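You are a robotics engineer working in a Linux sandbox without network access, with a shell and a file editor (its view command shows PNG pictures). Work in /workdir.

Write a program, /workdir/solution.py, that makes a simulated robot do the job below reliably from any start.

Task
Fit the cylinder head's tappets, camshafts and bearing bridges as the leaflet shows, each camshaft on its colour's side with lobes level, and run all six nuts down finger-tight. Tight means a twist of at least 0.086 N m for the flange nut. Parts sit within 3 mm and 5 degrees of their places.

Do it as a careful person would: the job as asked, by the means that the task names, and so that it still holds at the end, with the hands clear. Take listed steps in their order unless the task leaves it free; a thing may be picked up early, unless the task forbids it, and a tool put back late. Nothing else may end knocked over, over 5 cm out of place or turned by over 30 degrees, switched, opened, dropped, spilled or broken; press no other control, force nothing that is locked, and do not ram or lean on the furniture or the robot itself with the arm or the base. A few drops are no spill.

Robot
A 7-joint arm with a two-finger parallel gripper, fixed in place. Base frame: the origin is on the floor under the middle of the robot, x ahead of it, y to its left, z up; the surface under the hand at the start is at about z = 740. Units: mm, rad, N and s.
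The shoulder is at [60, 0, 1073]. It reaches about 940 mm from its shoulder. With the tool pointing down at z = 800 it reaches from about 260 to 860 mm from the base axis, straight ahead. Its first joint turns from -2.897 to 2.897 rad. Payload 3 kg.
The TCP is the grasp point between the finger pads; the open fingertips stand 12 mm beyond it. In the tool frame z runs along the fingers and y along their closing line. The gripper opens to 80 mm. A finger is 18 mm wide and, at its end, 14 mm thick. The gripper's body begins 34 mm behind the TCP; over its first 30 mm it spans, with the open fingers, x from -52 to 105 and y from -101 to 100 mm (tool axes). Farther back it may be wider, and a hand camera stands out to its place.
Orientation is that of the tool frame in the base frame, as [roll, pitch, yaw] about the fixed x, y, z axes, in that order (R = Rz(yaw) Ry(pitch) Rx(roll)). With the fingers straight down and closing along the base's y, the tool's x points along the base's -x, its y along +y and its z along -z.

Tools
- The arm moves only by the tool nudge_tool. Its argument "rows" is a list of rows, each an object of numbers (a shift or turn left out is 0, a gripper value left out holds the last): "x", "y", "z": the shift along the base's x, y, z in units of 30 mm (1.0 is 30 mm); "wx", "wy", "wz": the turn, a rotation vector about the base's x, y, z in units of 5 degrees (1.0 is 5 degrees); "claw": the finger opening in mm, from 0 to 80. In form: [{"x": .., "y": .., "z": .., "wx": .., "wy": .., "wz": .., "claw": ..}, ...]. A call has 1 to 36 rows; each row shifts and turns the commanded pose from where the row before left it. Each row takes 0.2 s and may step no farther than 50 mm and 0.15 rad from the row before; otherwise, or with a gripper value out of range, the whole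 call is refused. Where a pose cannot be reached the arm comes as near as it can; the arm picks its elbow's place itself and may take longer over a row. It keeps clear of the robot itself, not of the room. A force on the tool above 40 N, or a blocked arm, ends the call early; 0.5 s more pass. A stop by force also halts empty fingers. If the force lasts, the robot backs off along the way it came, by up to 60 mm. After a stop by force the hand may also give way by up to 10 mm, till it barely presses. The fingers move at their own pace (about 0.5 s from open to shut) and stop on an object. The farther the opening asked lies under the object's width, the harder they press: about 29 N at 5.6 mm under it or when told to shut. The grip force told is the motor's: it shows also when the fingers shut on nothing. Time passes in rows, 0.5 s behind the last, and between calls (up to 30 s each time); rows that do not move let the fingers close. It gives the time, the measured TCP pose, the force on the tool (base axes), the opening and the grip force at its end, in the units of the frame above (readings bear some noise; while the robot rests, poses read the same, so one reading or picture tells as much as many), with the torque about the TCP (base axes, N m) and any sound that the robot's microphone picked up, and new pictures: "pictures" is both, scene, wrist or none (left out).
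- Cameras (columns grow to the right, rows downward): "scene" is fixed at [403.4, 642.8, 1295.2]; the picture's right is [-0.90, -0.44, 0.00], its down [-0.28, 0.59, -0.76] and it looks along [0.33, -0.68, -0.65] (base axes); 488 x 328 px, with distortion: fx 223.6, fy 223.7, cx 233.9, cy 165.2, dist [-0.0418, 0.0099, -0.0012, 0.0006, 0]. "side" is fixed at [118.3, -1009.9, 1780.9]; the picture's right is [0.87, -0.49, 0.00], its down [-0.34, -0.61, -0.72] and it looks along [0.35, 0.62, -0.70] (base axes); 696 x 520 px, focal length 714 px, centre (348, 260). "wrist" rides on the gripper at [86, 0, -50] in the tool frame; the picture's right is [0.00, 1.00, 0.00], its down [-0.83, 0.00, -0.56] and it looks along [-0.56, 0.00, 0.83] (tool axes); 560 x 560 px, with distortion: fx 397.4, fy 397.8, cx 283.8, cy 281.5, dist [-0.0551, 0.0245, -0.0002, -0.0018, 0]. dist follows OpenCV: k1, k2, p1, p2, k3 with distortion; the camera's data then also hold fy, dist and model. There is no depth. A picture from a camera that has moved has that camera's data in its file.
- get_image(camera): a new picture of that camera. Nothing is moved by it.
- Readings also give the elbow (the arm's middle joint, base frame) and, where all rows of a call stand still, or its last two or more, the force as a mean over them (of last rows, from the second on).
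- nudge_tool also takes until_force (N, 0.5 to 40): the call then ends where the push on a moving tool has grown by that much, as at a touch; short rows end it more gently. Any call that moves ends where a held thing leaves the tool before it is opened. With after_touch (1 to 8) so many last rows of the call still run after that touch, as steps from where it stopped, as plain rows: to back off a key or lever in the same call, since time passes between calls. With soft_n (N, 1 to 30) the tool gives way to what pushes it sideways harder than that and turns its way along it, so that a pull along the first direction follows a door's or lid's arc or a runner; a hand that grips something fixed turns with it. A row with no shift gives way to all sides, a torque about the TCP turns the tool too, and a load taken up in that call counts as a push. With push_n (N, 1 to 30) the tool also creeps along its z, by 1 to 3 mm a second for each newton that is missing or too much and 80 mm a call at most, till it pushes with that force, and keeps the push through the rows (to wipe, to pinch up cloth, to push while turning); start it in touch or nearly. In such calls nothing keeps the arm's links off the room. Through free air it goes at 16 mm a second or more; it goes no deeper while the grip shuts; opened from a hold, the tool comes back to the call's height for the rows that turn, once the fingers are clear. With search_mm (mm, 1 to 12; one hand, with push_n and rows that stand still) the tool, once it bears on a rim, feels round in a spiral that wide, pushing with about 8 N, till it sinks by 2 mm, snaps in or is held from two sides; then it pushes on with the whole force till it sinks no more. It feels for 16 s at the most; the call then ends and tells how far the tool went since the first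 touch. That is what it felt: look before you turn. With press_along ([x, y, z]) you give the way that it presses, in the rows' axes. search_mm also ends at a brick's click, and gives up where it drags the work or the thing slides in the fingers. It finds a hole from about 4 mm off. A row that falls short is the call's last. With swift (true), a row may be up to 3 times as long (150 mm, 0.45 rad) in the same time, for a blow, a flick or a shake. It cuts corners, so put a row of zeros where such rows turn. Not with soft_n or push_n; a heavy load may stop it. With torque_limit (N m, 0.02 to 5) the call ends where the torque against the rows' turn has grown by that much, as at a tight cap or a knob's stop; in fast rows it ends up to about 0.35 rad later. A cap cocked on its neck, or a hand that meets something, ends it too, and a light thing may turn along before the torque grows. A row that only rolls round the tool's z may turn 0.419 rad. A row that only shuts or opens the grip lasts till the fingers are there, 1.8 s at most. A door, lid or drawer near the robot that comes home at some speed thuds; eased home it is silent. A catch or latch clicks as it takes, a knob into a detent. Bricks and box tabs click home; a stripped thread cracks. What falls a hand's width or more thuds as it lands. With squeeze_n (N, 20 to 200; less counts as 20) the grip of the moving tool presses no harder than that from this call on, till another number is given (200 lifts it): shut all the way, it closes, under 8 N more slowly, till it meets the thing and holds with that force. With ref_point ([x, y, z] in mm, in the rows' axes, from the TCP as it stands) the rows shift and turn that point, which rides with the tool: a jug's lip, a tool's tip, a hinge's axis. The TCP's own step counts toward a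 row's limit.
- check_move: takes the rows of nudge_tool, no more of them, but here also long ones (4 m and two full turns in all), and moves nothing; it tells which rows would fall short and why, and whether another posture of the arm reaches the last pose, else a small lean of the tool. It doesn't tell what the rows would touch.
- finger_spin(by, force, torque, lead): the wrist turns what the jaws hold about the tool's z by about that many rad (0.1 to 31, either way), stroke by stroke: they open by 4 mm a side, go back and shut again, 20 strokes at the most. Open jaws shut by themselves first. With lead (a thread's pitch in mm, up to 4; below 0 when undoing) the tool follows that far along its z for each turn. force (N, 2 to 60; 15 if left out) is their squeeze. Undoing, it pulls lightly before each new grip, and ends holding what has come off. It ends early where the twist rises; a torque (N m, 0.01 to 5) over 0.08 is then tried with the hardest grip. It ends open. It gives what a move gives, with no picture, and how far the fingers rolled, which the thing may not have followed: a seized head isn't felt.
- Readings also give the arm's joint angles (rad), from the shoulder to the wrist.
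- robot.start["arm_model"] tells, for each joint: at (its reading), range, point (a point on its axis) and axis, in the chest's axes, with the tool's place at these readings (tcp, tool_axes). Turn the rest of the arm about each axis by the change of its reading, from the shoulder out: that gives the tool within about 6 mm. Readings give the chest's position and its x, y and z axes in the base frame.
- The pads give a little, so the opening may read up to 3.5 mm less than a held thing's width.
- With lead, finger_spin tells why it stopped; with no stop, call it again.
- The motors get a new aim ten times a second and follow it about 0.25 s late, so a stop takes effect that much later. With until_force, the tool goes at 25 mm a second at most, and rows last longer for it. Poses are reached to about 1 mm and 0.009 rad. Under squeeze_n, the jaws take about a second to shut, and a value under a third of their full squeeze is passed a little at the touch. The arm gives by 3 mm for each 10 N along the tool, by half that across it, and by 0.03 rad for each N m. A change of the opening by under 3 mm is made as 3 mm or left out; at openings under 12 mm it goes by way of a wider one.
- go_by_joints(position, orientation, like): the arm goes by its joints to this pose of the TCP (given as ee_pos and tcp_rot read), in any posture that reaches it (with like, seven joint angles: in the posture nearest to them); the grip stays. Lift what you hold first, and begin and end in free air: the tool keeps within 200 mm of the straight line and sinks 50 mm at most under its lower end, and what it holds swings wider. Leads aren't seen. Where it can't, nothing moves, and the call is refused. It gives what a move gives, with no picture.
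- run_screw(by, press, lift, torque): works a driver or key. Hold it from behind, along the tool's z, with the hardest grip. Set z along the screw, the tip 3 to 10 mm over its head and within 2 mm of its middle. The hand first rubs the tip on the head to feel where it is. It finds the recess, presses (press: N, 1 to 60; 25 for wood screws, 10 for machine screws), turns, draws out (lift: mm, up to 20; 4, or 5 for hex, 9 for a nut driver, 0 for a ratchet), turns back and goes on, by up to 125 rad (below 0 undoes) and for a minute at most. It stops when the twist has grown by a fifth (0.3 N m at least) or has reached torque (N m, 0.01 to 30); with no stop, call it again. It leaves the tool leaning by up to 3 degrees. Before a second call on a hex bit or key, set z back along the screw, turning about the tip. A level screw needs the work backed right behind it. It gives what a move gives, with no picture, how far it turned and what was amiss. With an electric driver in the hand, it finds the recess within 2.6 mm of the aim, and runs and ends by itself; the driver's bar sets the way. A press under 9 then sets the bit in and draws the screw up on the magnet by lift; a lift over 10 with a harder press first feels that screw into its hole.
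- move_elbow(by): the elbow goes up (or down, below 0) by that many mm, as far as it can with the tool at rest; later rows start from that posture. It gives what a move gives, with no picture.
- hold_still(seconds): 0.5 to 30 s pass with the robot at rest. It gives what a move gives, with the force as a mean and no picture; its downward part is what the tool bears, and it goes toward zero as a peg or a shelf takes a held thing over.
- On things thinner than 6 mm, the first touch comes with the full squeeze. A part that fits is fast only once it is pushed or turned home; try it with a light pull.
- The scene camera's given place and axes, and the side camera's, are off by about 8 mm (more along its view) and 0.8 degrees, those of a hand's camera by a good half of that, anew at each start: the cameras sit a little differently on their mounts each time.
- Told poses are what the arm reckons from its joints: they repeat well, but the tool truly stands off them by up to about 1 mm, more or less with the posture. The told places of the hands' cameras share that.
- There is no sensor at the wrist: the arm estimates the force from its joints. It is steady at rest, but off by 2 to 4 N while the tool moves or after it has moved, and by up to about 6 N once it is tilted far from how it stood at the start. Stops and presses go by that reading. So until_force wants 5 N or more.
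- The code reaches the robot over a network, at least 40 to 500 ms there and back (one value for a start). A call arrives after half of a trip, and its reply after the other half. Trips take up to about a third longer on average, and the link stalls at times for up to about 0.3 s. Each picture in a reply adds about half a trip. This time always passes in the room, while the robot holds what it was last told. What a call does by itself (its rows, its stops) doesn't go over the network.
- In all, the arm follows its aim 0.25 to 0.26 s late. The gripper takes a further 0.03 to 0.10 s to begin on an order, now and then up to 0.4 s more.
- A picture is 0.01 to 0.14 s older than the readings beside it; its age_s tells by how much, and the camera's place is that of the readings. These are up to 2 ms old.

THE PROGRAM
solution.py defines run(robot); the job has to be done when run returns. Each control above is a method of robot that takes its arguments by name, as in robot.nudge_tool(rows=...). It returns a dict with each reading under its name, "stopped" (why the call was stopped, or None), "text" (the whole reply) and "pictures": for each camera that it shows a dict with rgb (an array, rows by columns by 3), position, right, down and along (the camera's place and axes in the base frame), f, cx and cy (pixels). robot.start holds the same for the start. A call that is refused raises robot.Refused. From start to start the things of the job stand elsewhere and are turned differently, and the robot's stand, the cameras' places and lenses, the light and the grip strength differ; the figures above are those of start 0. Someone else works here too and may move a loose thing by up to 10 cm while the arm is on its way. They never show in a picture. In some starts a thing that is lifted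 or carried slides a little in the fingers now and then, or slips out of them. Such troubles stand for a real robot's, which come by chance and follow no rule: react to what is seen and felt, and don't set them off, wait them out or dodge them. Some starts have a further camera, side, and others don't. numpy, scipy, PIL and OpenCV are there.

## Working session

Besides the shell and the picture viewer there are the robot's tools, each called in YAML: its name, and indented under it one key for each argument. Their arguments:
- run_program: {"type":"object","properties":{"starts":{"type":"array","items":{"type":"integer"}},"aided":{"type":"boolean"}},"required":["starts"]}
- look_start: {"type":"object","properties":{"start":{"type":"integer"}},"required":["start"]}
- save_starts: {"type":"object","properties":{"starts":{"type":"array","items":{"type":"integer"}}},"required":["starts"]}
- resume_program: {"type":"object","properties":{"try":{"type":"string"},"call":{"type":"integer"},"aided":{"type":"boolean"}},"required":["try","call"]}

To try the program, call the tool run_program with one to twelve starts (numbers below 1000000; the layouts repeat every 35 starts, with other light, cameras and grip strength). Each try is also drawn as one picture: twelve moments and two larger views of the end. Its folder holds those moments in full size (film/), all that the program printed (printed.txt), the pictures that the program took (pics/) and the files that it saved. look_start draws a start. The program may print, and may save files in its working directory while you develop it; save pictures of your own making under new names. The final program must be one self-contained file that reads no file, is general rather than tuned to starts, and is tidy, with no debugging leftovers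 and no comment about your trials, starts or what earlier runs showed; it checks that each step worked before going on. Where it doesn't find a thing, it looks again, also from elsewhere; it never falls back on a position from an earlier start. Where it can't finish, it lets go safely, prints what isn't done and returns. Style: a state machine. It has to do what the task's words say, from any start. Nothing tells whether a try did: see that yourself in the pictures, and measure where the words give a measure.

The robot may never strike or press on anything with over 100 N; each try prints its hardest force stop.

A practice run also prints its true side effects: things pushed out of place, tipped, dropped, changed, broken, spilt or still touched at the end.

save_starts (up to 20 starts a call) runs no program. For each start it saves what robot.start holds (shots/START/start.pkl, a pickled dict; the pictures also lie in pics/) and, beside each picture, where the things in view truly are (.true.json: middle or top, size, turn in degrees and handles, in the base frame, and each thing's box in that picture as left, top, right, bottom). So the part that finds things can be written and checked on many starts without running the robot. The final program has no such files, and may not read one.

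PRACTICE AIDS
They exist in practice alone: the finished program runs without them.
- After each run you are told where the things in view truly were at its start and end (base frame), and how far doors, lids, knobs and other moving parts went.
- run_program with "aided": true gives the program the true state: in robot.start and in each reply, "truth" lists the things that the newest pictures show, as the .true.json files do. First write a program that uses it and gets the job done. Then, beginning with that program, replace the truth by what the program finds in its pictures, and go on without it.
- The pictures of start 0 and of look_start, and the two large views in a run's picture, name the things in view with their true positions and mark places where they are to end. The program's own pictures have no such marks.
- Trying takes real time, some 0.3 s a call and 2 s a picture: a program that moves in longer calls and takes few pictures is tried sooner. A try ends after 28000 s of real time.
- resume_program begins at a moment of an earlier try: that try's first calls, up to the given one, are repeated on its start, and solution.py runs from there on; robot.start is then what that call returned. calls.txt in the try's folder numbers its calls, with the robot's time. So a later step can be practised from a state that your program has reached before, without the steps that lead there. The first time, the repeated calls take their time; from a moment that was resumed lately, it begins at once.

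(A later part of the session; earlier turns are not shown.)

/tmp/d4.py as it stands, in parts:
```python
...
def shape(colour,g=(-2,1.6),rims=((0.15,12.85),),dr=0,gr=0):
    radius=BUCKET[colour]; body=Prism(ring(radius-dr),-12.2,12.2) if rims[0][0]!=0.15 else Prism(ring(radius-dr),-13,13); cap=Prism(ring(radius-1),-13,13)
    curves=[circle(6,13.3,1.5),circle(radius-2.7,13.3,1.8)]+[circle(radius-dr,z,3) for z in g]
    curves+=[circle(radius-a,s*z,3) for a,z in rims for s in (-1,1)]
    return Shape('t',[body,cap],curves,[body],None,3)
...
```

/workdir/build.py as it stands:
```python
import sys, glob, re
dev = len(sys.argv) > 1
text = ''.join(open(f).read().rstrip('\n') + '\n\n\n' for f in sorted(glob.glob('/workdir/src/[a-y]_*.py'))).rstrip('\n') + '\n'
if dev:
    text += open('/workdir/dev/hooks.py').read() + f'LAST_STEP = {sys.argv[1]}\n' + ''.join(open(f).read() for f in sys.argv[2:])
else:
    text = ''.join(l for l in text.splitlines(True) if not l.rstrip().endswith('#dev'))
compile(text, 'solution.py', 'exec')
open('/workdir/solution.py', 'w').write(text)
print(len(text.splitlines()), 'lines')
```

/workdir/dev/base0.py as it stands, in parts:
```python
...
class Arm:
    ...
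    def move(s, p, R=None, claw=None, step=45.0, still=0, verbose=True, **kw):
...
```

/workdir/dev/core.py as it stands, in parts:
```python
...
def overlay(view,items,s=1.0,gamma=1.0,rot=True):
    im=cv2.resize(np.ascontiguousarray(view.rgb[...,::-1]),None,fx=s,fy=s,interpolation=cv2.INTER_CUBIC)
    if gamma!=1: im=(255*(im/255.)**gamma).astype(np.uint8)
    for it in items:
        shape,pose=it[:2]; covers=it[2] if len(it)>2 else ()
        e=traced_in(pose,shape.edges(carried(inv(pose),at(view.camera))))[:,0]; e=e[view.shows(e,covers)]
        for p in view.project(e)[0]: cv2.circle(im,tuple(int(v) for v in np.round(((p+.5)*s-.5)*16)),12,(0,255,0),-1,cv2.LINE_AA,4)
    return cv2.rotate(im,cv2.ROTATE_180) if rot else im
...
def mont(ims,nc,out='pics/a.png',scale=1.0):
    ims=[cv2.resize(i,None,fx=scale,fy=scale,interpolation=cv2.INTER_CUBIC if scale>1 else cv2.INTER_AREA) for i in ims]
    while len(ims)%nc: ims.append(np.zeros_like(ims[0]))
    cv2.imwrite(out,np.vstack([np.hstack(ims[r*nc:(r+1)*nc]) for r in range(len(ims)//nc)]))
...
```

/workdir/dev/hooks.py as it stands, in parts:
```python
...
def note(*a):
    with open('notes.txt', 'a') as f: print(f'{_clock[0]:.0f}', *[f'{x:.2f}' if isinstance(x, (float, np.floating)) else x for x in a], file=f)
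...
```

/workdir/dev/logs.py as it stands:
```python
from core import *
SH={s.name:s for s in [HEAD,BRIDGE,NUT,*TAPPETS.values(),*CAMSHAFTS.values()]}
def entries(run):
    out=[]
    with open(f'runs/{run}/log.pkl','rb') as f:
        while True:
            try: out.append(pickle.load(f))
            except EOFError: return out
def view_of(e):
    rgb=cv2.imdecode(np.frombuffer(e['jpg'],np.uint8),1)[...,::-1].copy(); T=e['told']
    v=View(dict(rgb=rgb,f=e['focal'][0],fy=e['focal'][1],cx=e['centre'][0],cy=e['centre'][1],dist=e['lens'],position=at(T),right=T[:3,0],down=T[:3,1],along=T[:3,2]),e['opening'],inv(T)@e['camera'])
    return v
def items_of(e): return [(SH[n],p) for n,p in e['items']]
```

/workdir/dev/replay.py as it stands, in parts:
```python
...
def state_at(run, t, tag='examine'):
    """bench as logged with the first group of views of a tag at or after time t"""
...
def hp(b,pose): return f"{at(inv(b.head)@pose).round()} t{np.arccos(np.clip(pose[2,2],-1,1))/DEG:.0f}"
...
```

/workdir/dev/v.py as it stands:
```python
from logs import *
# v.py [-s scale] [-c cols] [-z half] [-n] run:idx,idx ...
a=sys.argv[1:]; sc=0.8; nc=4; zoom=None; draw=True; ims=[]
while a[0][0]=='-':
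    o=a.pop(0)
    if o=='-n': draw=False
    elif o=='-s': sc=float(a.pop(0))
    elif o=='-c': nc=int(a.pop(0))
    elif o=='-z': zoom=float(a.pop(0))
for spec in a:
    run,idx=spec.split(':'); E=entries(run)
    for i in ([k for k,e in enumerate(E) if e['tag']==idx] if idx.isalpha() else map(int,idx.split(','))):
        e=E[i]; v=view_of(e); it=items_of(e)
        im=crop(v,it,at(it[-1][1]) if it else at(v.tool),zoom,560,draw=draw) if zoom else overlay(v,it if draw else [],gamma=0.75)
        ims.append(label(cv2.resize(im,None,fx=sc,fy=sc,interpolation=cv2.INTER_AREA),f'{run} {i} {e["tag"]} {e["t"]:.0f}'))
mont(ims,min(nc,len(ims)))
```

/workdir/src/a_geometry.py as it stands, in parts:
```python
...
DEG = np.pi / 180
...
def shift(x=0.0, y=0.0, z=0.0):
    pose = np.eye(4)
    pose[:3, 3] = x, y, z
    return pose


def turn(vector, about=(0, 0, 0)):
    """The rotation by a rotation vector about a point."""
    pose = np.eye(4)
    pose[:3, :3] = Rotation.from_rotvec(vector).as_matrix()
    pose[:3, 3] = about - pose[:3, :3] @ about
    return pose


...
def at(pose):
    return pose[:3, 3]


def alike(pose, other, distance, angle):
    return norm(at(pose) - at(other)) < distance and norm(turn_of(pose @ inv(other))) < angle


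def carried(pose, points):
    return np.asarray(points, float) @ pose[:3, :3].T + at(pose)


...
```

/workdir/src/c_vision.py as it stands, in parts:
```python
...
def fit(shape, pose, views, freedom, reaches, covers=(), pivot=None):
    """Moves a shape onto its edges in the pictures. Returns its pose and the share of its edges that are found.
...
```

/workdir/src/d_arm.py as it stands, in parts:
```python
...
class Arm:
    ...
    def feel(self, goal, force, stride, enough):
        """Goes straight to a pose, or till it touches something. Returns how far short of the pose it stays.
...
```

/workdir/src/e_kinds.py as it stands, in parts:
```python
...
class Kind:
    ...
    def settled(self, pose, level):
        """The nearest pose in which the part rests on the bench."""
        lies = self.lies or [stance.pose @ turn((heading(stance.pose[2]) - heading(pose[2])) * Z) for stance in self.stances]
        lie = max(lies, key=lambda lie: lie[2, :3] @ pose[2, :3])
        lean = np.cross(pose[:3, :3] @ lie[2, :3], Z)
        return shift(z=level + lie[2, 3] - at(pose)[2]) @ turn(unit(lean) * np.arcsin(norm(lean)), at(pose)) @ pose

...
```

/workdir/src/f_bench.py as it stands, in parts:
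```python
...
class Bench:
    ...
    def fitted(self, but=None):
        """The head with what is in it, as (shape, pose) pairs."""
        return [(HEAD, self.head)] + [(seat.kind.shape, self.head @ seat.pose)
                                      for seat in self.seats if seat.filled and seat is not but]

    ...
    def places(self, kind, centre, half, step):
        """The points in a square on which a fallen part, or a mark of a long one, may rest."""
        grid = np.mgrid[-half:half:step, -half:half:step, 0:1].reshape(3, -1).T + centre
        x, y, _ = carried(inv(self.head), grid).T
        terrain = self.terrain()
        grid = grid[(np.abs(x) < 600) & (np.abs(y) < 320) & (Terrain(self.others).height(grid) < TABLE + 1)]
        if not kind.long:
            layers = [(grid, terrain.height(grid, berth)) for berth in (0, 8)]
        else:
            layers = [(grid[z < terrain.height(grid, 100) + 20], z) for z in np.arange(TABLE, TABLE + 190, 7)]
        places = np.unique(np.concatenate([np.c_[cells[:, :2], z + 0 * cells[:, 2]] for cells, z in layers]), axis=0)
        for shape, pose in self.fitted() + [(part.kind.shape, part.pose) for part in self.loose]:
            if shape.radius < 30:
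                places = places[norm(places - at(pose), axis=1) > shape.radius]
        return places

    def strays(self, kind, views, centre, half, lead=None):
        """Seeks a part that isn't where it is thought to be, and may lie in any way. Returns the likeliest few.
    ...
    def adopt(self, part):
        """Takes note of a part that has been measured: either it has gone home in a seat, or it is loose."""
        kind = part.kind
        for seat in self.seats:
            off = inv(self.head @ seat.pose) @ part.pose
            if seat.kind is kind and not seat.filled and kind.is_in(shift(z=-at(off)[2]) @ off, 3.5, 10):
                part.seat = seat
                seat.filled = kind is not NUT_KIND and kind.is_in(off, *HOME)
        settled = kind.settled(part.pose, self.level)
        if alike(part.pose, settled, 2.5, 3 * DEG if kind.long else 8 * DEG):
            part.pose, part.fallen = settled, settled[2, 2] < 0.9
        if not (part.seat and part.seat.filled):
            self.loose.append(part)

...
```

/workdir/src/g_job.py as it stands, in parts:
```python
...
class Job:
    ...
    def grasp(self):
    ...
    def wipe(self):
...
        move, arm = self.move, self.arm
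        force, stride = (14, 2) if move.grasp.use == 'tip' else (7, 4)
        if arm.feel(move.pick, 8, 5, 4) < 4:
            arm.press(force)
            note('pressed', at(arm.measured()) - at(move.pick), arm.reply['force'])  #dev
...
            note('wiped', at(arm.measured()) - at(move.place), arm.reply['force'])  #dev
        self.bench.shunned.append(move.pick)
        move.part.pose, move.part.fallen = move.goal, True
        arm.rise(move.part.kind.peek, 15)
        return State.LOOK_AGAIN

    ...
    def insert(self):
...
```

run_program:
  starts: [0,10]

```text
start 0: the program ran to its end; ended at 272 s after 109 calls; force stops 1, the hardest at 40 N; side effects: none; picture: runs/030_start0/film.png
truly, at the start (base frame, mm): blue inlet camshaft middle [601.0, -407.0, 781.0], turned -78.0 degrees; wide bucket tappet middle [521.0, 308.0, 753.0], turned -87.0 degrees; wide bucket tappet middle [619.0, 159.0, 753.0], turned -91.0 degrees; wide bucket tappet middle [665.0, 240.0, 753.0], turned -89.0 degrees; wide bucket tappet middle [703.0, 45.0, 753.0], turned -86.0 degrees; red exhaust camshaft middle [674.0, -393.0, 781.0], turned -78.0 degrees; narrow bucket tappet middle [611.0, 221.0, 753.0], turned -95.0 degrees; narrow bucket tappet middle [653.0, 79.0, 753.0], turned -75.0 degrees; narrow bucket tappet middle [617.0, 302.0, 753.0], turned -92.0 degrees; narrow bucket tappet middle [721.0, 177.0, 753.0], turned -94.0 degrees; bearing bridge middle [492.0, 245.0, 751.0], turned -75.0 degrees; bearing bridge middle [439.0, 183.0, 751.0], turned -94.0 degrees; bearing bridge middle [492.0, 110.0, 751.0], turned -68.0 degrees; flange nut middle [378.0, -260.0, 746.0], turned -85.0 degrees; flange nut middle [520.0, -257.0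, 746.0], turned -87.0 degrees; flange nut middle [460.0, -312.0, 746.0], turned -55.0 degrees
truly, at the end (base frame, mm): blue inlet camshaft middle [601.0, -407.0, 781.0], turned -78.0 degrees; wide bucket tappet middle [521.0, 308.0, 753.0], turned -87.0 degrees; wide bucket tappet middle [619.0, 159.0, 753.0], turned -91.0 degrees; wide bucket tappet middle [665.0, 240.0, 753.0], turned -89.0 degrees; wide bucket tappet middle [703.0, 45.0, 753.0], turned -86.0 degrees; red exhaust camshaft middle [674.0, -393.0, 781.0], turned -78.0 degrees; narrow bucket tappet middle [611.0, 221.0, 753.0], turned -95.0 degrees; narrow bucket tappet middle [653.0, 79.0, 753.0], turned -75.0 degrees; narrow bucket tappet middle [617.0, 302.0, 753.0], turned -92.0 degrees; narrow bucket tappet middle [721.0, 177.0, 753.0], turned -94.0 degrees; bearing bridge middle [492.0, 245.0, 751.0], turned -75.0 degrees; bearing bridge middle [438.0, 177.0, 749.0], turned 87.0 degrees; bearing bridge middle [490.0, 116.0, 749.0], turned 114.0 degrees; flange nut middle [378.0, -260.0, 746.0], turned -85.0 degrees; flange nut middle [520.0, -257.0, 746.0], turned -87.0 degrees; flange nut middle [460.0, -312.0, 746.0], turned -55.0 degrees

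start 10: the program ran to its end; ended at 271 s after 106 calls; force stops 1, the hardest at 40 N; side effects: none; picture: runs/030_start10/film.png
truly, at the start (base frame, mm): blue inlet camshaft middle [797.0, 132.0, 781.0], turned -45.0 degrees; wide bucket tappet middle [491.0, 686.0, 753.0], turned -47.0 degrees; wide bucket tappet middle [441.0, 495.0, 753.0], turned -44.0 degrees; wide bucket tappet middle [543.0, 725.0, 753.0], turned -37.0 degrees; wide bucket tappet middle [585.0, 592.0, 753.0], turned -56.0 degrees; red exhaust camshaft middle [850.0, 184.0, 781.0], turned -45.0 degrees; narrow bucket tappet middle [443.0, 632.0, 753.0], turned -35.0 degrees; narrow bucket tappet middle [524.0, 476.0, 753.0], turned -54.0 degrees; narrow bucket tappet middle [376.0, 621.0, 753.0], turned -66.0 degrees; narrow bucket tappet middle [552.0, 520.0, 753.0], turned -76.0 degrees; bearing bridge middle [299.0, 514.0, 751.0], turned -44.0 degrees; bearing bridge middle [323.0, 447.0, 751.0], turned -46.0 degrees; bearing bridge middle [442.0, 378.0, 751.0], turned -58.0 degrees; flange nut middle [664.0, 46.0, 746.0], turned -14.0 degrees; flange nut middle [714.0, -20.0, 746.0], turned -47.0 degrees; flange nut middle [803.0, -45.0, 746.0], turned -61.0 degrees
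truly, at the end (base frame, mm): blue inlet camshaft middle [797.0, 132.0, 781.0], turned -45.0 degrees; wide bucket tappet middle [491.0, 686.0, 753.0], turned -47.0 degrees; wide bucket tappet middle [441.0, 495.0, 753.0], turned -44.0 degrees; wide bucket tappet middle [543.0, 725.0, 753.0], turned -37.0 degrees; wide bucket tappet middle [585.0, 592.0, 753.0], turned -56.0 degrees; red exhaust camshaft middle [850.0, 184.0, 781.0], turned -45.0 degrees; narrow bucket tappet middle [443.0, 632.0, 753.0], turned -35.0 degrees; narrow bucket tappet middle [524.0, 476.0, 753.0], turned -54.0 degrees; narrow bucket tappet middle [376.0, 621.0, 753.0], turned -66.0 degrees; narrow bucket tappet middle [552.0, 520.0, 753.0], turned -76.0 degrees; bearing bridge middle [296.0, 518.0, 749.0], turned 136.0 degrees; bearing bridge middle [326.0, 443.0, 749.0], turned 135.0 degrees; bearing bridge middle [442.0, 378.0, 751.0], turned -58.0 degrees; flange nut middle [664.0, 46.0, 746.0], turned -14.0 degrees; flange nut middle [714.0, -20.0, 746.0], turned -47.0 degrees; flange nut middle [803.0, -45.0, 746.0], turned -61.0 degrees
```

```bash
cd /workdir && for s in 0 10; do ./n 030_start$s 55 400 260 | cut -c1-260 | grep -E 'move|wiped|pressed|examined|RESCUE|wrong|STOP|SOUND|down|leads|bridges|again'; echo; done
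```

```text
62 bridges [(array([-345., -83., -89.]), 0), (array([-283., -136., -89.]), 0), (array([-210., -83., -89.]), 0)]
62 move [-209.7 -83.2 -89. ] tip 0.00 c0.7 [112.4 12. -0. ]
99 down 0.00 [-0.1 0.9 -1. ][-0.1 0.1 -0.1]
102 pressed [-0.7 -0.3 -1. ] [-3.2, 0.6, 11.4]
105 wiped [0.1 -3.3 -19.9] [1.6, -7.3, 15.4]
126 # 12 again
126 # 13 again
126 # 14 again
126 leads 
180 leads 
180 bridges [(array([-345., -83., -89.]), 0), (array([-283., -136., -89.]), 0), (array([-137., -241., -89.]), 0)]
180 move [-283.1 -136.3 -89. ] tip 0.00 c0.7 [86.4 -12. 0. ]
218 down 0.00 [-0.4 -0.7 -0.9][-0. 0.2 0. ]
221 STOP stopped in row 2: the force on the tool passed its limit at 40 N (the readings are from after the stop); the commanded pose is now the measured one [437.8, 166.5, 773.0] [-0.7, 0.5, -0.8]
221 pressed [1.1 -0.3 -1. ] [-0.7, 0.5, -0.8]
224 wiped [2.1 4.2 -19.8] [-0.1, 11.8, 12.9]
241 # 24 again
241 # 25 again
241 # 26 again
241 leads 
241 bridges [(array([-345., -83., -89.]), 0)]

90 down 0.00 [-0.8 1.1 -0.6][-0.1 -0.1 -0.1]
93 pressed [-0.7 -0. -1.1] [-3.1, -2.5, 12.9]
95 STOP stopped in row 11: the force on the tool passed its limit at 40 N (the readings are from after the stop); the commanded pose is now the measured one [345.5, 422.2, 753.9] [-0.3, 1.3, 0.0]
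95 wiped [-6.5 4.9 -19.6] [-0.3, 1.3, 0.0]
111 # 12 again
111 # 13 again
111 # 14 again
111 leads 
174 leads 
174 bridges [(array([-353., -100., -89.]), 0), (array([-155., -95., -89.]), 0), (array([-283., -132., -89.]), 0)]
174 move [-353.3 -99.7 -89. ] tip 0.00 c0.7 [136.3 12. 0. ]
212 down 0.00 [-0.8 1.1 0.2][-0.1 0.3 0. ]
215 pressed [-2.5 0.9 -1. ] [-3.0, -0.7, 13.4]
219 wiped [2.5 -2. -19.4] [8.4, -10.4, 12.9]
240 # 24 again
240 # 25 again
240 # 26 again
240 leads 
240 bridges [(array([-155., -95., -89.]), 0)]
```

```bash
cd /workdir && cat dev/t_str.py; python3 dev/v.py -c 3 030_start0:12,13,14 030_start10:12,13,14 2>&1 | tail -3
```

```text
from replay import *
# t_str.py run:t:tag ... : strays as the current code finds them in logged views
ims=[]
for spec in sys.argv[1:]:
    run,t,tag=spec.split(':'); b,G,kind=state_at(run,float(t),tag); vs=[view_of(e) for e in G]; t0=time.time()
    if tag=='examine':
        lead=b.head@shift(*at(inv(b.head)@shift(*G[0]['spot'])))
        f=b.strays(kind,vs,G[0]['spot'],25+kind.shape.radius,G[0]['items'][0][1] if G[0]['items'] else lead)
    else: f=b.strays(kind,vs,G[0]['spot'],220 if tag=='again' else 480)
    print(spec,f'{time.time()-t0:.0f}s',' | '.join(f'q{p.quality:.2f} s{p.score:.2f} {hp(b,p.pose)}' for p in f[:3]),flush=True)
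    if f: ims.append(overlay(vs[0],[(kind.shape,f[0].pose)]))
mont(ims,3)
```

View /workdir/pics/a.png

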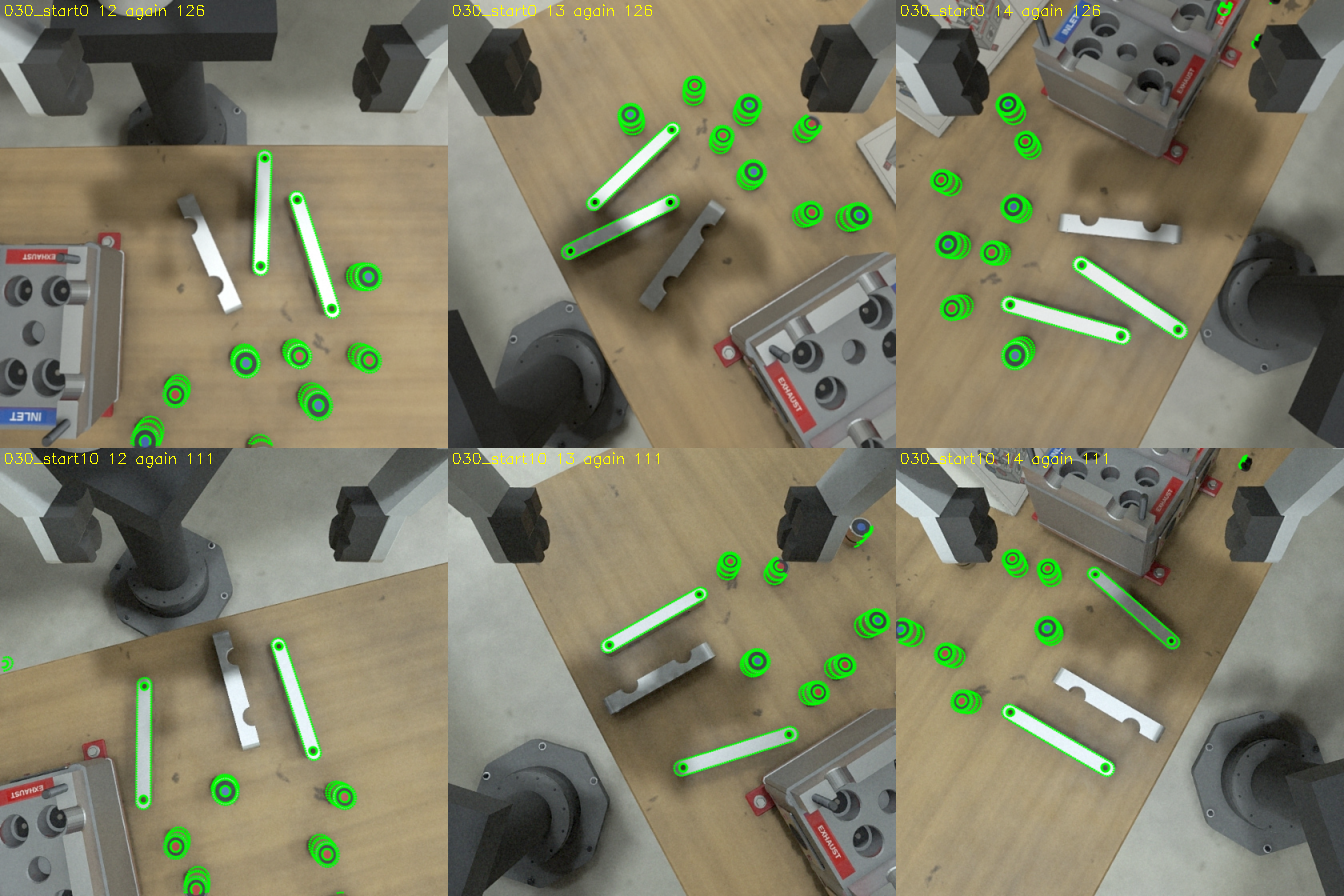

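```bash
cd /workdir && python3 - <<'E'
import sys,re; sys.path.insert(0,'dev'); from ed import sub
sub('f_bench.py', """            if shape.radius < 30:
                places = places[norm(places - at(pose), axis=1) > shape.radius]
""", """            if shape.radius < 30:
                places = places[norm(places - at(pose), axis=1) > shape.radius]
            elif shape is kind.shape:
                places = places[norm(places[:, None] - carried(pose, kind.marks), axis=2).min(1) > 25]
""")
E
python3 build.py 6 dev/x_tip.py; cd dev; head -12 logs.py; cd ..; python3 dev/t_str.py 030_start0:126:again 030_start10:111:again 030_start0:241:again 030_start10:240:again; python3 - <<'E'
import sys; sys.path.insert(0,'/workdir/dev')
from replay import *
for run in ('030_start0','030_start10'):
    E=entries(run); e=[x for x in E if x['tag']=='search'][0]
    print([(at(inv(e['head'])@p).round(),round(sc,2)) for n,p,sc,f in e['loose'] if n=='bridge'])
E
```

```text
2162 lines
from core import *
SH={s.name:s for s in [HEAD,BRIDGE,NUT,*TAPPETS.values(),*CAMSHAFTS.values()]}
def entries(run):
    out=[]
    with open(f'runs/{run}/log.pkl','rb') as f:
        while True:
            try: out.append(pickle.load(f))
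            except EOFError: return out
def view_of(e):
    rgb=cv2.imdecode(np.frombuffer(e['jpg'],np.uint8),1)[...,::-1].copy(); T=e['told']
    v=View(dict(rgb=rgb,f=e['focal'][0],fy=e['focal'][1],cx=e['centre'][0],cy=e['centre'][1],dist=e['lens'],position=at(T),right=T[:3,0],down=T[:3,1],along=T[:3,2]),e['opening'],inv(T)@e['camera'])
    return v
030_start0:126:again 49s q0.82 s3.15 [-215.  -85.  -91.] t95
030_start10:111:again 41s q0.79 s2.97 [-284. -131.  -90.] t95 | q0.13 s1.64 [-316. -135.  -89.] t90 | q0.11 s1.60 [-323. -120.  -89.] t90
030_start0:241:again 36s q0.79 s3.07 [-278. -137.  -89.] t95 | q0.70 s2.91 [-215.  -85.  -89.] t94
030_start10:240:again 28s q0.87 s3.29 [-356. -100.  -91.] t95 | q0.14 s1.63 [-321.  -93.  -90.] t90
[(array([-345.,  -83.,  -89.]), np.float32(1.58)), (array([-283., -136.,  -89.]), np.float32(1.55)), (array([-137., -241.,  -89.]), np.float32(1.17))]
[(array([-353., -100.,  -89.]), np.float32(1.57)), (array([-155.,  -95.,  -89.]), np.float32(1.45)), (array([-283., -132.,  -89.]), np.float32(1.13))]
```

```bash
cd /workdir && python3 - <<'E'
import sys,re; sys.path.insert(0,'dev'); from ed import sub
sub('f_bench.py', """        if alike(part.pose, settled, 2.5, 3 * DEG if kind.long else 8 * DEG):
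""", """        if alike(part.pose, settled, 2.5, 8 * DEG) and np.ptp(carried(inv(settled) @ part.pose, kind.shape.corners) - kind.shape.corners) < 9:
""")
sub('f_bench.py', """        if alike(part.pose, settled, 2.5, 8 * DEG) and np.ptp(carried(inv(settled) @ part.pose, kind.shape.corners) - kind.shape.corners) < 9:
""", """        moved = carried(settled, kind.shape.corners) - carried(part.pose, kind.shape.corners)
        if alike(part.pose, settled, 2.5, 8 * DEG) and norm(moved, axis=1).max() < 6:
""")
s=open('src/g_job.py').read()
i=s.index('        force, stride = (14, 2)'); j=s.index("            note('pressed'")
s=s[:i]+"""        force, stride = (10, 2) if move.grasp.use == 'tip' else (7, 4)
        if arm.feel(move.pick, 8, 5, 4) < 4:
            arm.feel(shift(z=-8) @ move.pick, force - 2, 1, 8)
"""+s[j:]
open('src/g_job.py','w').write(s)
E
python3 build.py 6 dev/x_tip.py; grep -n -A16 'def wipe' src/g_job.py
```

```text
2163 lines
279:    def wipe(self):
280-        """Bears on a part with the fingertips and draws them along: a small part follows, and a bridge tips over."""
281-        move, arm = self.move, self.arm
282-        force, stride = (10, 2) if move.grasp.use == 'tip' else (7, 4)
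283-        if arm.feel(move.pick, 8, 5, 4) < 4:
284-            arm.feel(shift(z=-8) @ move.pick, force - 2, 1, 8)
285-            note('pressed', at(arm.measured()) - at(move.pick), arm.reply['force'])  #dev
286-            arm.follow([move.place @ inv(move.pick) @ arm.aim], stride, push_n=force, press_along=[0, 0, -1])
287-            note('wiped', at(arm.measured()) - at(move.place), arm.reply['force'])  #dev
288-        self.bench.shunned.append(move.pick)
289-        move.part.pose, move.part.fallen = move.goal, True
290-        arm.rise(move.part.kind.peek, 15)
291-        return State.LOOK_AGAIN
292-
293-    def carry(self):
294-        move, arm, kind = self.move, self.arm, self.move.part.kind
295-        out = self.bench.way_out(carried(arm.aim @ move.held, kind.shape.skin))
```

run_program:
  starts: [0,10]

```text
start 0: the program ran to its end; ended at 964 s after 433 calls; force stops 1, the hardest at 40 N; side effects: none; picture: runs/031_start0/film.png
truly, at the start (base frame, mm): blue inlet camshaft middle [601.0, -407.0, 781.0], turned -78.0 degrees; wide bucket tappet middle [521.0, 308.0, 753.0], turned -87.0 degrees; wide bucket tappet middle [619.0, 159.0, 753.0], turned -91.0 degrees; wide bucket tappet middle [665.0, 240.0, 753.0], turned -89.0 degrees; wide bucket tappet middle [703.0, 45.0, 753.0], turned -86.0 degrees; red exhaust camshaft middle [674.0, -393.0, 781.0], turned -78.0 degrees; narrow bucket tappet middle [611.0, 221.0, 753.0], turned -95.0 degrees; narrow bucket tappet middle [653.0, 79.0, 753.0], turned -75.0 degrees; narrow bucket tappet middle [617.0, 302.0, 753.0], turned -92.0 degrees; narrow bucket tappet middle [721.0, 177.0, 753.0], turned -94.0 degrees; bearing bridge middle [492.0, 245.0, 751.0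], turned -75.0 degrees; bearing bridge middle [439.0, 183.0, 751.0], turned -94.0 degrees; bearing bridge middle [492.0, 110.0, 751.0], turned -68.0 degrees; flange nut middle [378.0, -260.0, 746.0], turned -85.0 degrees; flange nut middle [520.0, -257.0, 746.0], turned -87.0 degrees; flange nut middle [460.0, -312.0, 746.0], turned -55.0 degrees
truly, at the end (base frame, mm): blue inlet camshaft middle [601.0, -407.0, 781.0], turned -78.0 degrees; wide bucket tappet middle [521.0, 308.0, 753.0], turned -87.0 degrees; wide bucket tappet middle [619.0, 159.0, 753.0], turned -91.0 degrees; wide bucket tappet middle [665.0, 240.0, 753.0], turned -89.0 degrees; wide bucket tappet middle [703.0, 45.0, 753.0], turned -86.0 degrees; red exhaust camshaft middle [674.0, -393.0, 781.0], turned -78.0 degrees; narrow bucket tappet middle [611.0, 221.0, 753.0], turned -95.0 degrees; narrow bucket tappet middle [653.0, 79.0, 753.0], turned -75.0 degrees; narrow bucket tappet middle [617.0, 302.0, 753.0], turned -92.0 degrees; narrow bucket tappet middle [721.0, 177.0, 753.0], turned -94.0 degrees; bearing bridge middle [491.0, 247.0, 751.0], turned -73.0 degrees; bearing bridge middle [438.0, -461.0, 751.0], turned 120.0 degrees; bearing bridge middle [435.0, 94.0, 751.0], turned -89.0 degrees; flange nut middle [378.0, -260.0, 746.0], turned -85.0 degrees; flange nut middle [520.0, -257.0, 746.0], turned -87.0 degrees; flange nut middle [460.0, -312.0, 746.0], turned -55.0 degrees

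start 10: the program ran to its end; ended at 474 s after 191 calls; force stops 0; side effects: none; picture: runs/031_start10/film.png
truly, at the start (base frame, mm): blue inlet camshaft middle [797.0, 132.0, 781.0], turned -45.0 degrees; wide bucket tappet middle [491.0, 686.0, 753.0], turned -47.0 degrees; wide bucket tappet middle [441.0, 495.0, 753.0], turned -44.0 degrees; wide bucket tappet middle [543.0, 725.0, 753.0], turned -37.0 degrees; wide bucket tappet middle [585.0, 592.0, 753.0], turned -56.0 degrees; red exhaust camshaft middle [850.0, 184.0, 781.0], turned -45.0 degrees; narrow bucket tappet middle [443.0, 632.0, 753.0], turned -35.0 degrees; narrow bucket tappet middle [524.0, 476.0, 753.0], turned -54.0 degrees; narrow bucket tappet middle [376.0, 621.0, 753.0], turned -66.0 degrees; narrow bucket tappet middle [552.0, 520.0, 753.0], turned -76.0 degrees; bearing bridge middle [299.0, 514.0, 751.0], turned -44.0 degrees; bearing bridge middle [323.0, 447.0, 751.0], turned -46.0 degrees; bearing bridge middle [442.0, 378.0, 751.0], turned -58.0 degrees; flange nut middle [664.0, 46.0, 746.0], turned -14.0 degrees; flange nut middle [714.0, -20.0, 746.0], turned -47.0 degrees; flange nut middle [803.0, -45.0, 746.0], turned -61.0 degrees
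truly, at the end (base frame, mm): blue inlet camshaft middle [797.0, 132.0, 781.0], turned -45.0 degrees; wide bucket tappet middle [491.0, 686.0, 753.0], turned -47.0 degrees; wide bucket tappet middle [441.0, 495.0, 753.0], turned -44.0 degrees; wide bucket tappet middle [543.0, 725.0, 753.0], turned -37.0 degrees; wide bucket tappet middle [585.0, 592.0, 753.0], turned -56.0 degrees; red exhaust camshaft middle [850.0, 184.0, 781.0], turned -45.0 degrees; narrow bucket tappet middle [443.0, 632.0, 753.0], turned -35.0 degrees; narrow bucket tappet middle [524.0, 476.0, 753.0], turned -54.0 degrees; narrow bucket tappet middle [376.0, 621.0, 753.0], turned -66.0 degrees; narrow bucket tappet middle [552.0, 520.0, 753.0], turned -76.0 degrees; bearing bridge middle [297.0, 517.0, 751.0], turned -42.0 degrees; bearing bridge middle [378.0, 374.0, 751.0], turned -46.0 degrees; bearing bridge middle [442.0, 378.0, 751.0], turned -58.0 degrees; flange nut middle [664.0, 46.0, 746.0], turned -14.0 degrees; flange nut middle [714.0, -20.0, 746.0], turned -47.0 degrees; flange nut middle [803.0, -45.0, 746.0], turned -61.0 degrees
```

```bash
cd /workdir && for s in 0 10; do ./n 031_start$s 55 1000 150 | cut -c1-150 | grep -E 'move|wiped|examined|RESCUE|wrong|STOP|SOUND|MISS|LOST' | cut -c1-110; echo; done
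```

```text
61 move [-209.8 -83.1 -89. ] tip 0.00 c0.7 [112.4 12. 0. ]
104 wiped [-1.3 0. -20.5] [0.7, 0.3, 0.3]
165 examined q0.62 s2.70 [-218.5 -87.4 -91.2] t90 | q0.12 s1.51 [-261.5 -93.6 -89.6] t91
165 move [-218.5 -87.4 -91. ] aside 90 c15.8 [-157.9 -0. 0. ]
210 examined q0.63 s2.74 [-208.7 -139.9 -90.9] t91 | q0.09 s1.50 [-243.5 -153.7 -92. ] t91 | q0.08 s1.49 [-250
210 move [-208.7 -139.9 -91. ] aside 90 c13.7 [0.4 0. -0. ]
254 examined q0.60 s2.69 [-208.2 -139.7 -91.5] t90 | q0.11 s1.43 [-243.9 -152.8 -89.9] t90
254 move [-208.2 -139.7 -91. ] aside 90 c13.5 [179.9 -0. 0. ]
296 examined q0.64 s2.77 [-209.4 -139.6 -91.4] t90 | q0.11 s1.43 [-245.1 -123.2 -90.4] t90
296 move [-209.4 -139.6 -91. ] aside 90 c13.7 [-3.1 0. 0. ]
339 examined q0.60 s2.67 [-209.1 -140.1 -91.2] t90 | q0.11 s1.52 [-246.9 -147.5 -91.6] t91
339 move [-209.1 -140.1 -91. ] aside 90 c13.5 [180. 0. 0.]
379 examined q0.64 s2.77 [-208.6 -140.2 -91.4] t91 | q0.09 s1.51 [-246.8 -148.1 -91.8] t90
379 move [-208.6 -140.2 -91. ] aside 90 c13.7 [0.1 0. -0. ]
420 examined q0.60 s2.66 [-208.7 -139.8 -91.4] t90 | q0.27 s1.62 [-199.4 -243.9 -79.3] t95
420 move [-208.7 -139.8 -91. ] tip 0 c7.8 [-88.9 12. -0. ]
450 wiped [1. 1.4 -16.6] [-0.7, 6.5, 7.8]
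504 examined q0.86 s3.22 [-194.5 -140.2 -89.7] t1 | q0.15 s1.65 [-239.9 -157.6 -89.5] t0 | q0.07 s1.49 [-230.6
504 move [-283.2 -136.2 -89. ] tip 0.00 c1.0 [86.5 -12. 0. ]
532 wiped [-0.4 0.7 -20.6] [-0.6, 9.0, 7.9]
588 examined q0.69 s2.82 [-273.9 -136.1 -92. ] t90 | q0.10 s1.46 [-235.9 -148.1 -89.5] t90
588 move [-273.9 -136.1 -91. ] tip 0.00 c4.2 [86.4 -12. -0. ]
612 wiped [-0.2 -0.6 -16.7] [-2.7, 9.7, 10.2]
668 examined q0.69 s2.83 [-274. -136.1 -92.2] t90 | q0.11 s1.46 [-231.7 -142.1 -88.2] t90 | q0.10 s1.44 [-241.
668 move [-274. -136.1 -91. ] aside 90 c13.9 [176.3 -0. -0. ]
714 examined q0.59 s2.63 [353.6 -141.2 -91.5] t91 | q0.08 s1.25 [335.5 -211.9 -85. ] t90 | q0.08 s1.24 [320.5 
714 move [353.6 -141.2 -91. ] tip 0 c6.1 [-59.6 12. 0. ]
736 wiped [-0.7 0.5 -16.9] [-4.9, 9.9, 12.0]
792 examined q0.93 s3.43 [361.4 -137. -89.6] t0 | q0.29 s1.99 [367.1 -150.9 -83.4] t8
792 move [-344.9 -83.2 -89. ] tip 0.00 c1.0 [105. -12. -0.]
817 STOP stopped in row 13: the force on the tool passed its limit at 40 N (the readings are from after the st
817 wiped [-1.8 5. -20.7] [0.1, 0.9, 0.9]
877 examined q0.68 s2.86 [-337.6 -81.2 -91.5] t93
877 move [-337.6 -81.2 -91. ] tip 0 c6.1 [104.8 12. -0. ]
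899 wiped [1.2 -1.8 -16.9] [2.4, -4.8, 10.6]
956 examined q0.89 s3.40 [-347.4 -84. -89.7] t1

96 wiped [-4. 1.7 -19.9] [-7.2, 8.3, 10.8]
153 examined q0.56 s2.64 [-196.8 -143.3 -89.3] t1 | q0.20 s1.84 [-174.2 -147.6 -89.6] t0
153 move [-353.1 -99.6 -89. ] tip 0.00 c0.8 [136.3 -12. -0. ]
180 wiped [-2.4 3.5 -19.9] [-8.7, 4.8, 11.7]
236 examined q0.63 s2.61 [-346.9 -100.1 -90.9] t90
236 move [-346.9 -100.1 -91. ] tip 0.00 c4.2 [136.5 -12. 0. ]
257 wiped [-2.7 3.2 -15.7] [-7.7, 6.6, 9.0]
319 examined q0.55 s2.68 [-336. -99.5 -89.9] t1
319 move [-336. -99.5 -89. ] tip 0.00 c0.8 [136.4 12. 0. ]
340 wiped [2.9 -3.8 -19.9] [5.6, -10.2, 13.1]
396 examined q0.64 s2.68 [-344.4 -98.9 -91.6] t90
396 move [-344.4 -98.9 -91. ] tip 0 c9.2 [137.5 12. -0. ]
416 wiped [3.2 -1.4 -16.1] [4.4, -6.6, 7.5]
468 examined q0.77 s3.10 [-356. -99.4 -88.9] t1
```

```bash
cd /workdir && ./n 031_start10 140 480 100 | grep -E '#.*examine' | tr '\n' ' '; python3 dev/v.py -c 3 031_start10:15,16,17,29,30,31 2>&1 | tail -3
```

```text
153 # 15 examine 153 # 16 examine 153 # 17 examine 236 # 22 examine 236 # 23 examine 236 # 24 examine 319 # 29 examine 319 # 30 examine 319 # 31 examine 396 # 36 examine 396 # 37 examine 396 # 38 examine 468 # 43 examine 468 # 44 examine 468 # 45 examine 
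```

View /workdir/pics/a.png

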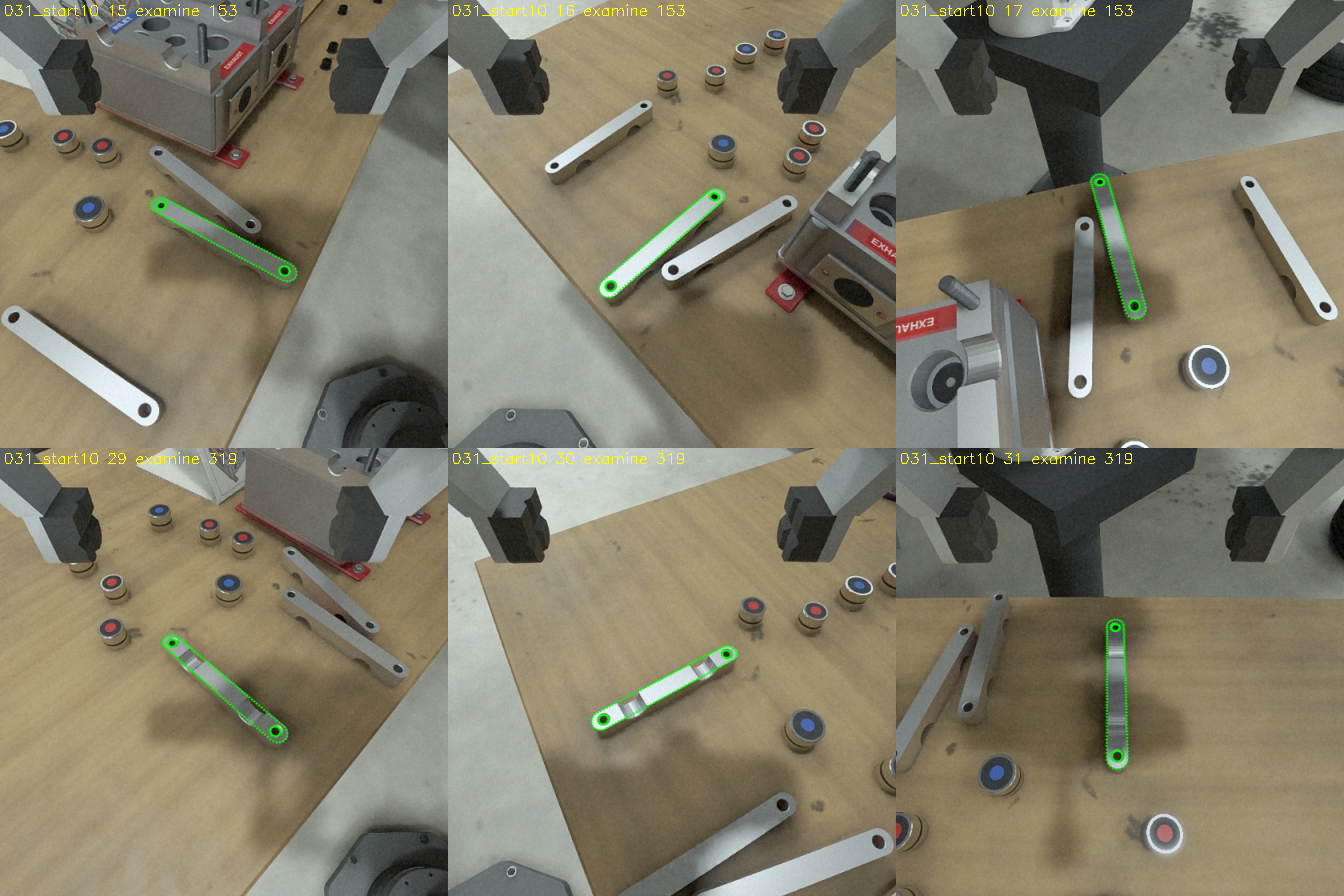

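```bash
cd /workdir && cat > dev/t_ud.py <<'E'
from replay import *
ims=[]
for spec in sys.argv[1:]:
    run,t,tag=spec.split(':'); b,G,kind=state_at(run,float(t),tag); vs=[view_of(e) for e in G]
    p0=G[0]['items'][0][1]; out=[]
    for roll in (0,90,180,270):
        p=p0@turn(roll*DEG*Y); p=kind.settled(p,b.level)
        pose,q=fit(kind.shape,p,vs,(3,3,3,.2,.03,.03),(6,4,3,2,2),b.fitted())
        out.append(f'{hp(b,pose)} q{q:.2f}')
        if roll==180 and len(ims)<6: ims+=[overlay(v,[(kind.shape,pose)]) for v in vs]
    print(spec,' | '.join(out))
mont(ims,3)
E
python3 dev/t_ud.py 031_start10:319:examine 031_start10:153:examine 031_start10:468:examine 031_start0:504:examine 031_start0:792:examine 031_start0:588:examine 031_start10:396:examine
```

```text
031_start10:319:examine [-336. -100.  -90.] t1 q0.55 | [-336.  -99.  -91.] t91 q0.21 | [-336. -100.  -90.] t179 q0.53 | [-336.  -99.  -90.] t91 q0.19
031_start10:153:examine [-197. -143.  -89.] t0 q0.59 | [-197. -143.  -92.] t89 q0.30 | [-197. -143.  -90.] t178 q0.41 | [-197. -143.  -92.] t91 q0.29
031_start10:468:examine [-356.  -99.  -89.] t1 q0.76 | [-356.  -99.  -91.] t90 q0.22 | [-356.  -99.  -89.] t180 q0.55 | [-356.  -99.  -91.] t91 q0.27
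031_start0:504:examine [-194. -140.  -90.] t1 q0.85 | [-194. -140.  -91.] t83 q0.27 | [-195. -140.  -90.] t176 q0.53 | [-195. -140.  -92.] t90 q0.21
031_start0:792:examine [ 361. -137.  -90.] t0 q0.93 | [ 361. -137.  -91.] t90 q0.22 | [ 361. -137.  -90.] t179 q0.60 | [ 361. -137.  -92.] t90 q0.28
031_start0:588:examine [-274. -136.  -92.] t90 q0.67 | [-273. -137.  -88.] t1 q0.22 | [-274. -136.  -91.] t91 q0.47 | [-273. -137.  -88.] t179 q0.20
031_start10:396:examine [-344.  -99.  -92.] t90 q0.66 | [-344. -100.  -89.] t1 q0.22 | [-345.  -99.  -91.] t90 q0.49 | [-344.  -99.  -89.] t178 q0.18
```

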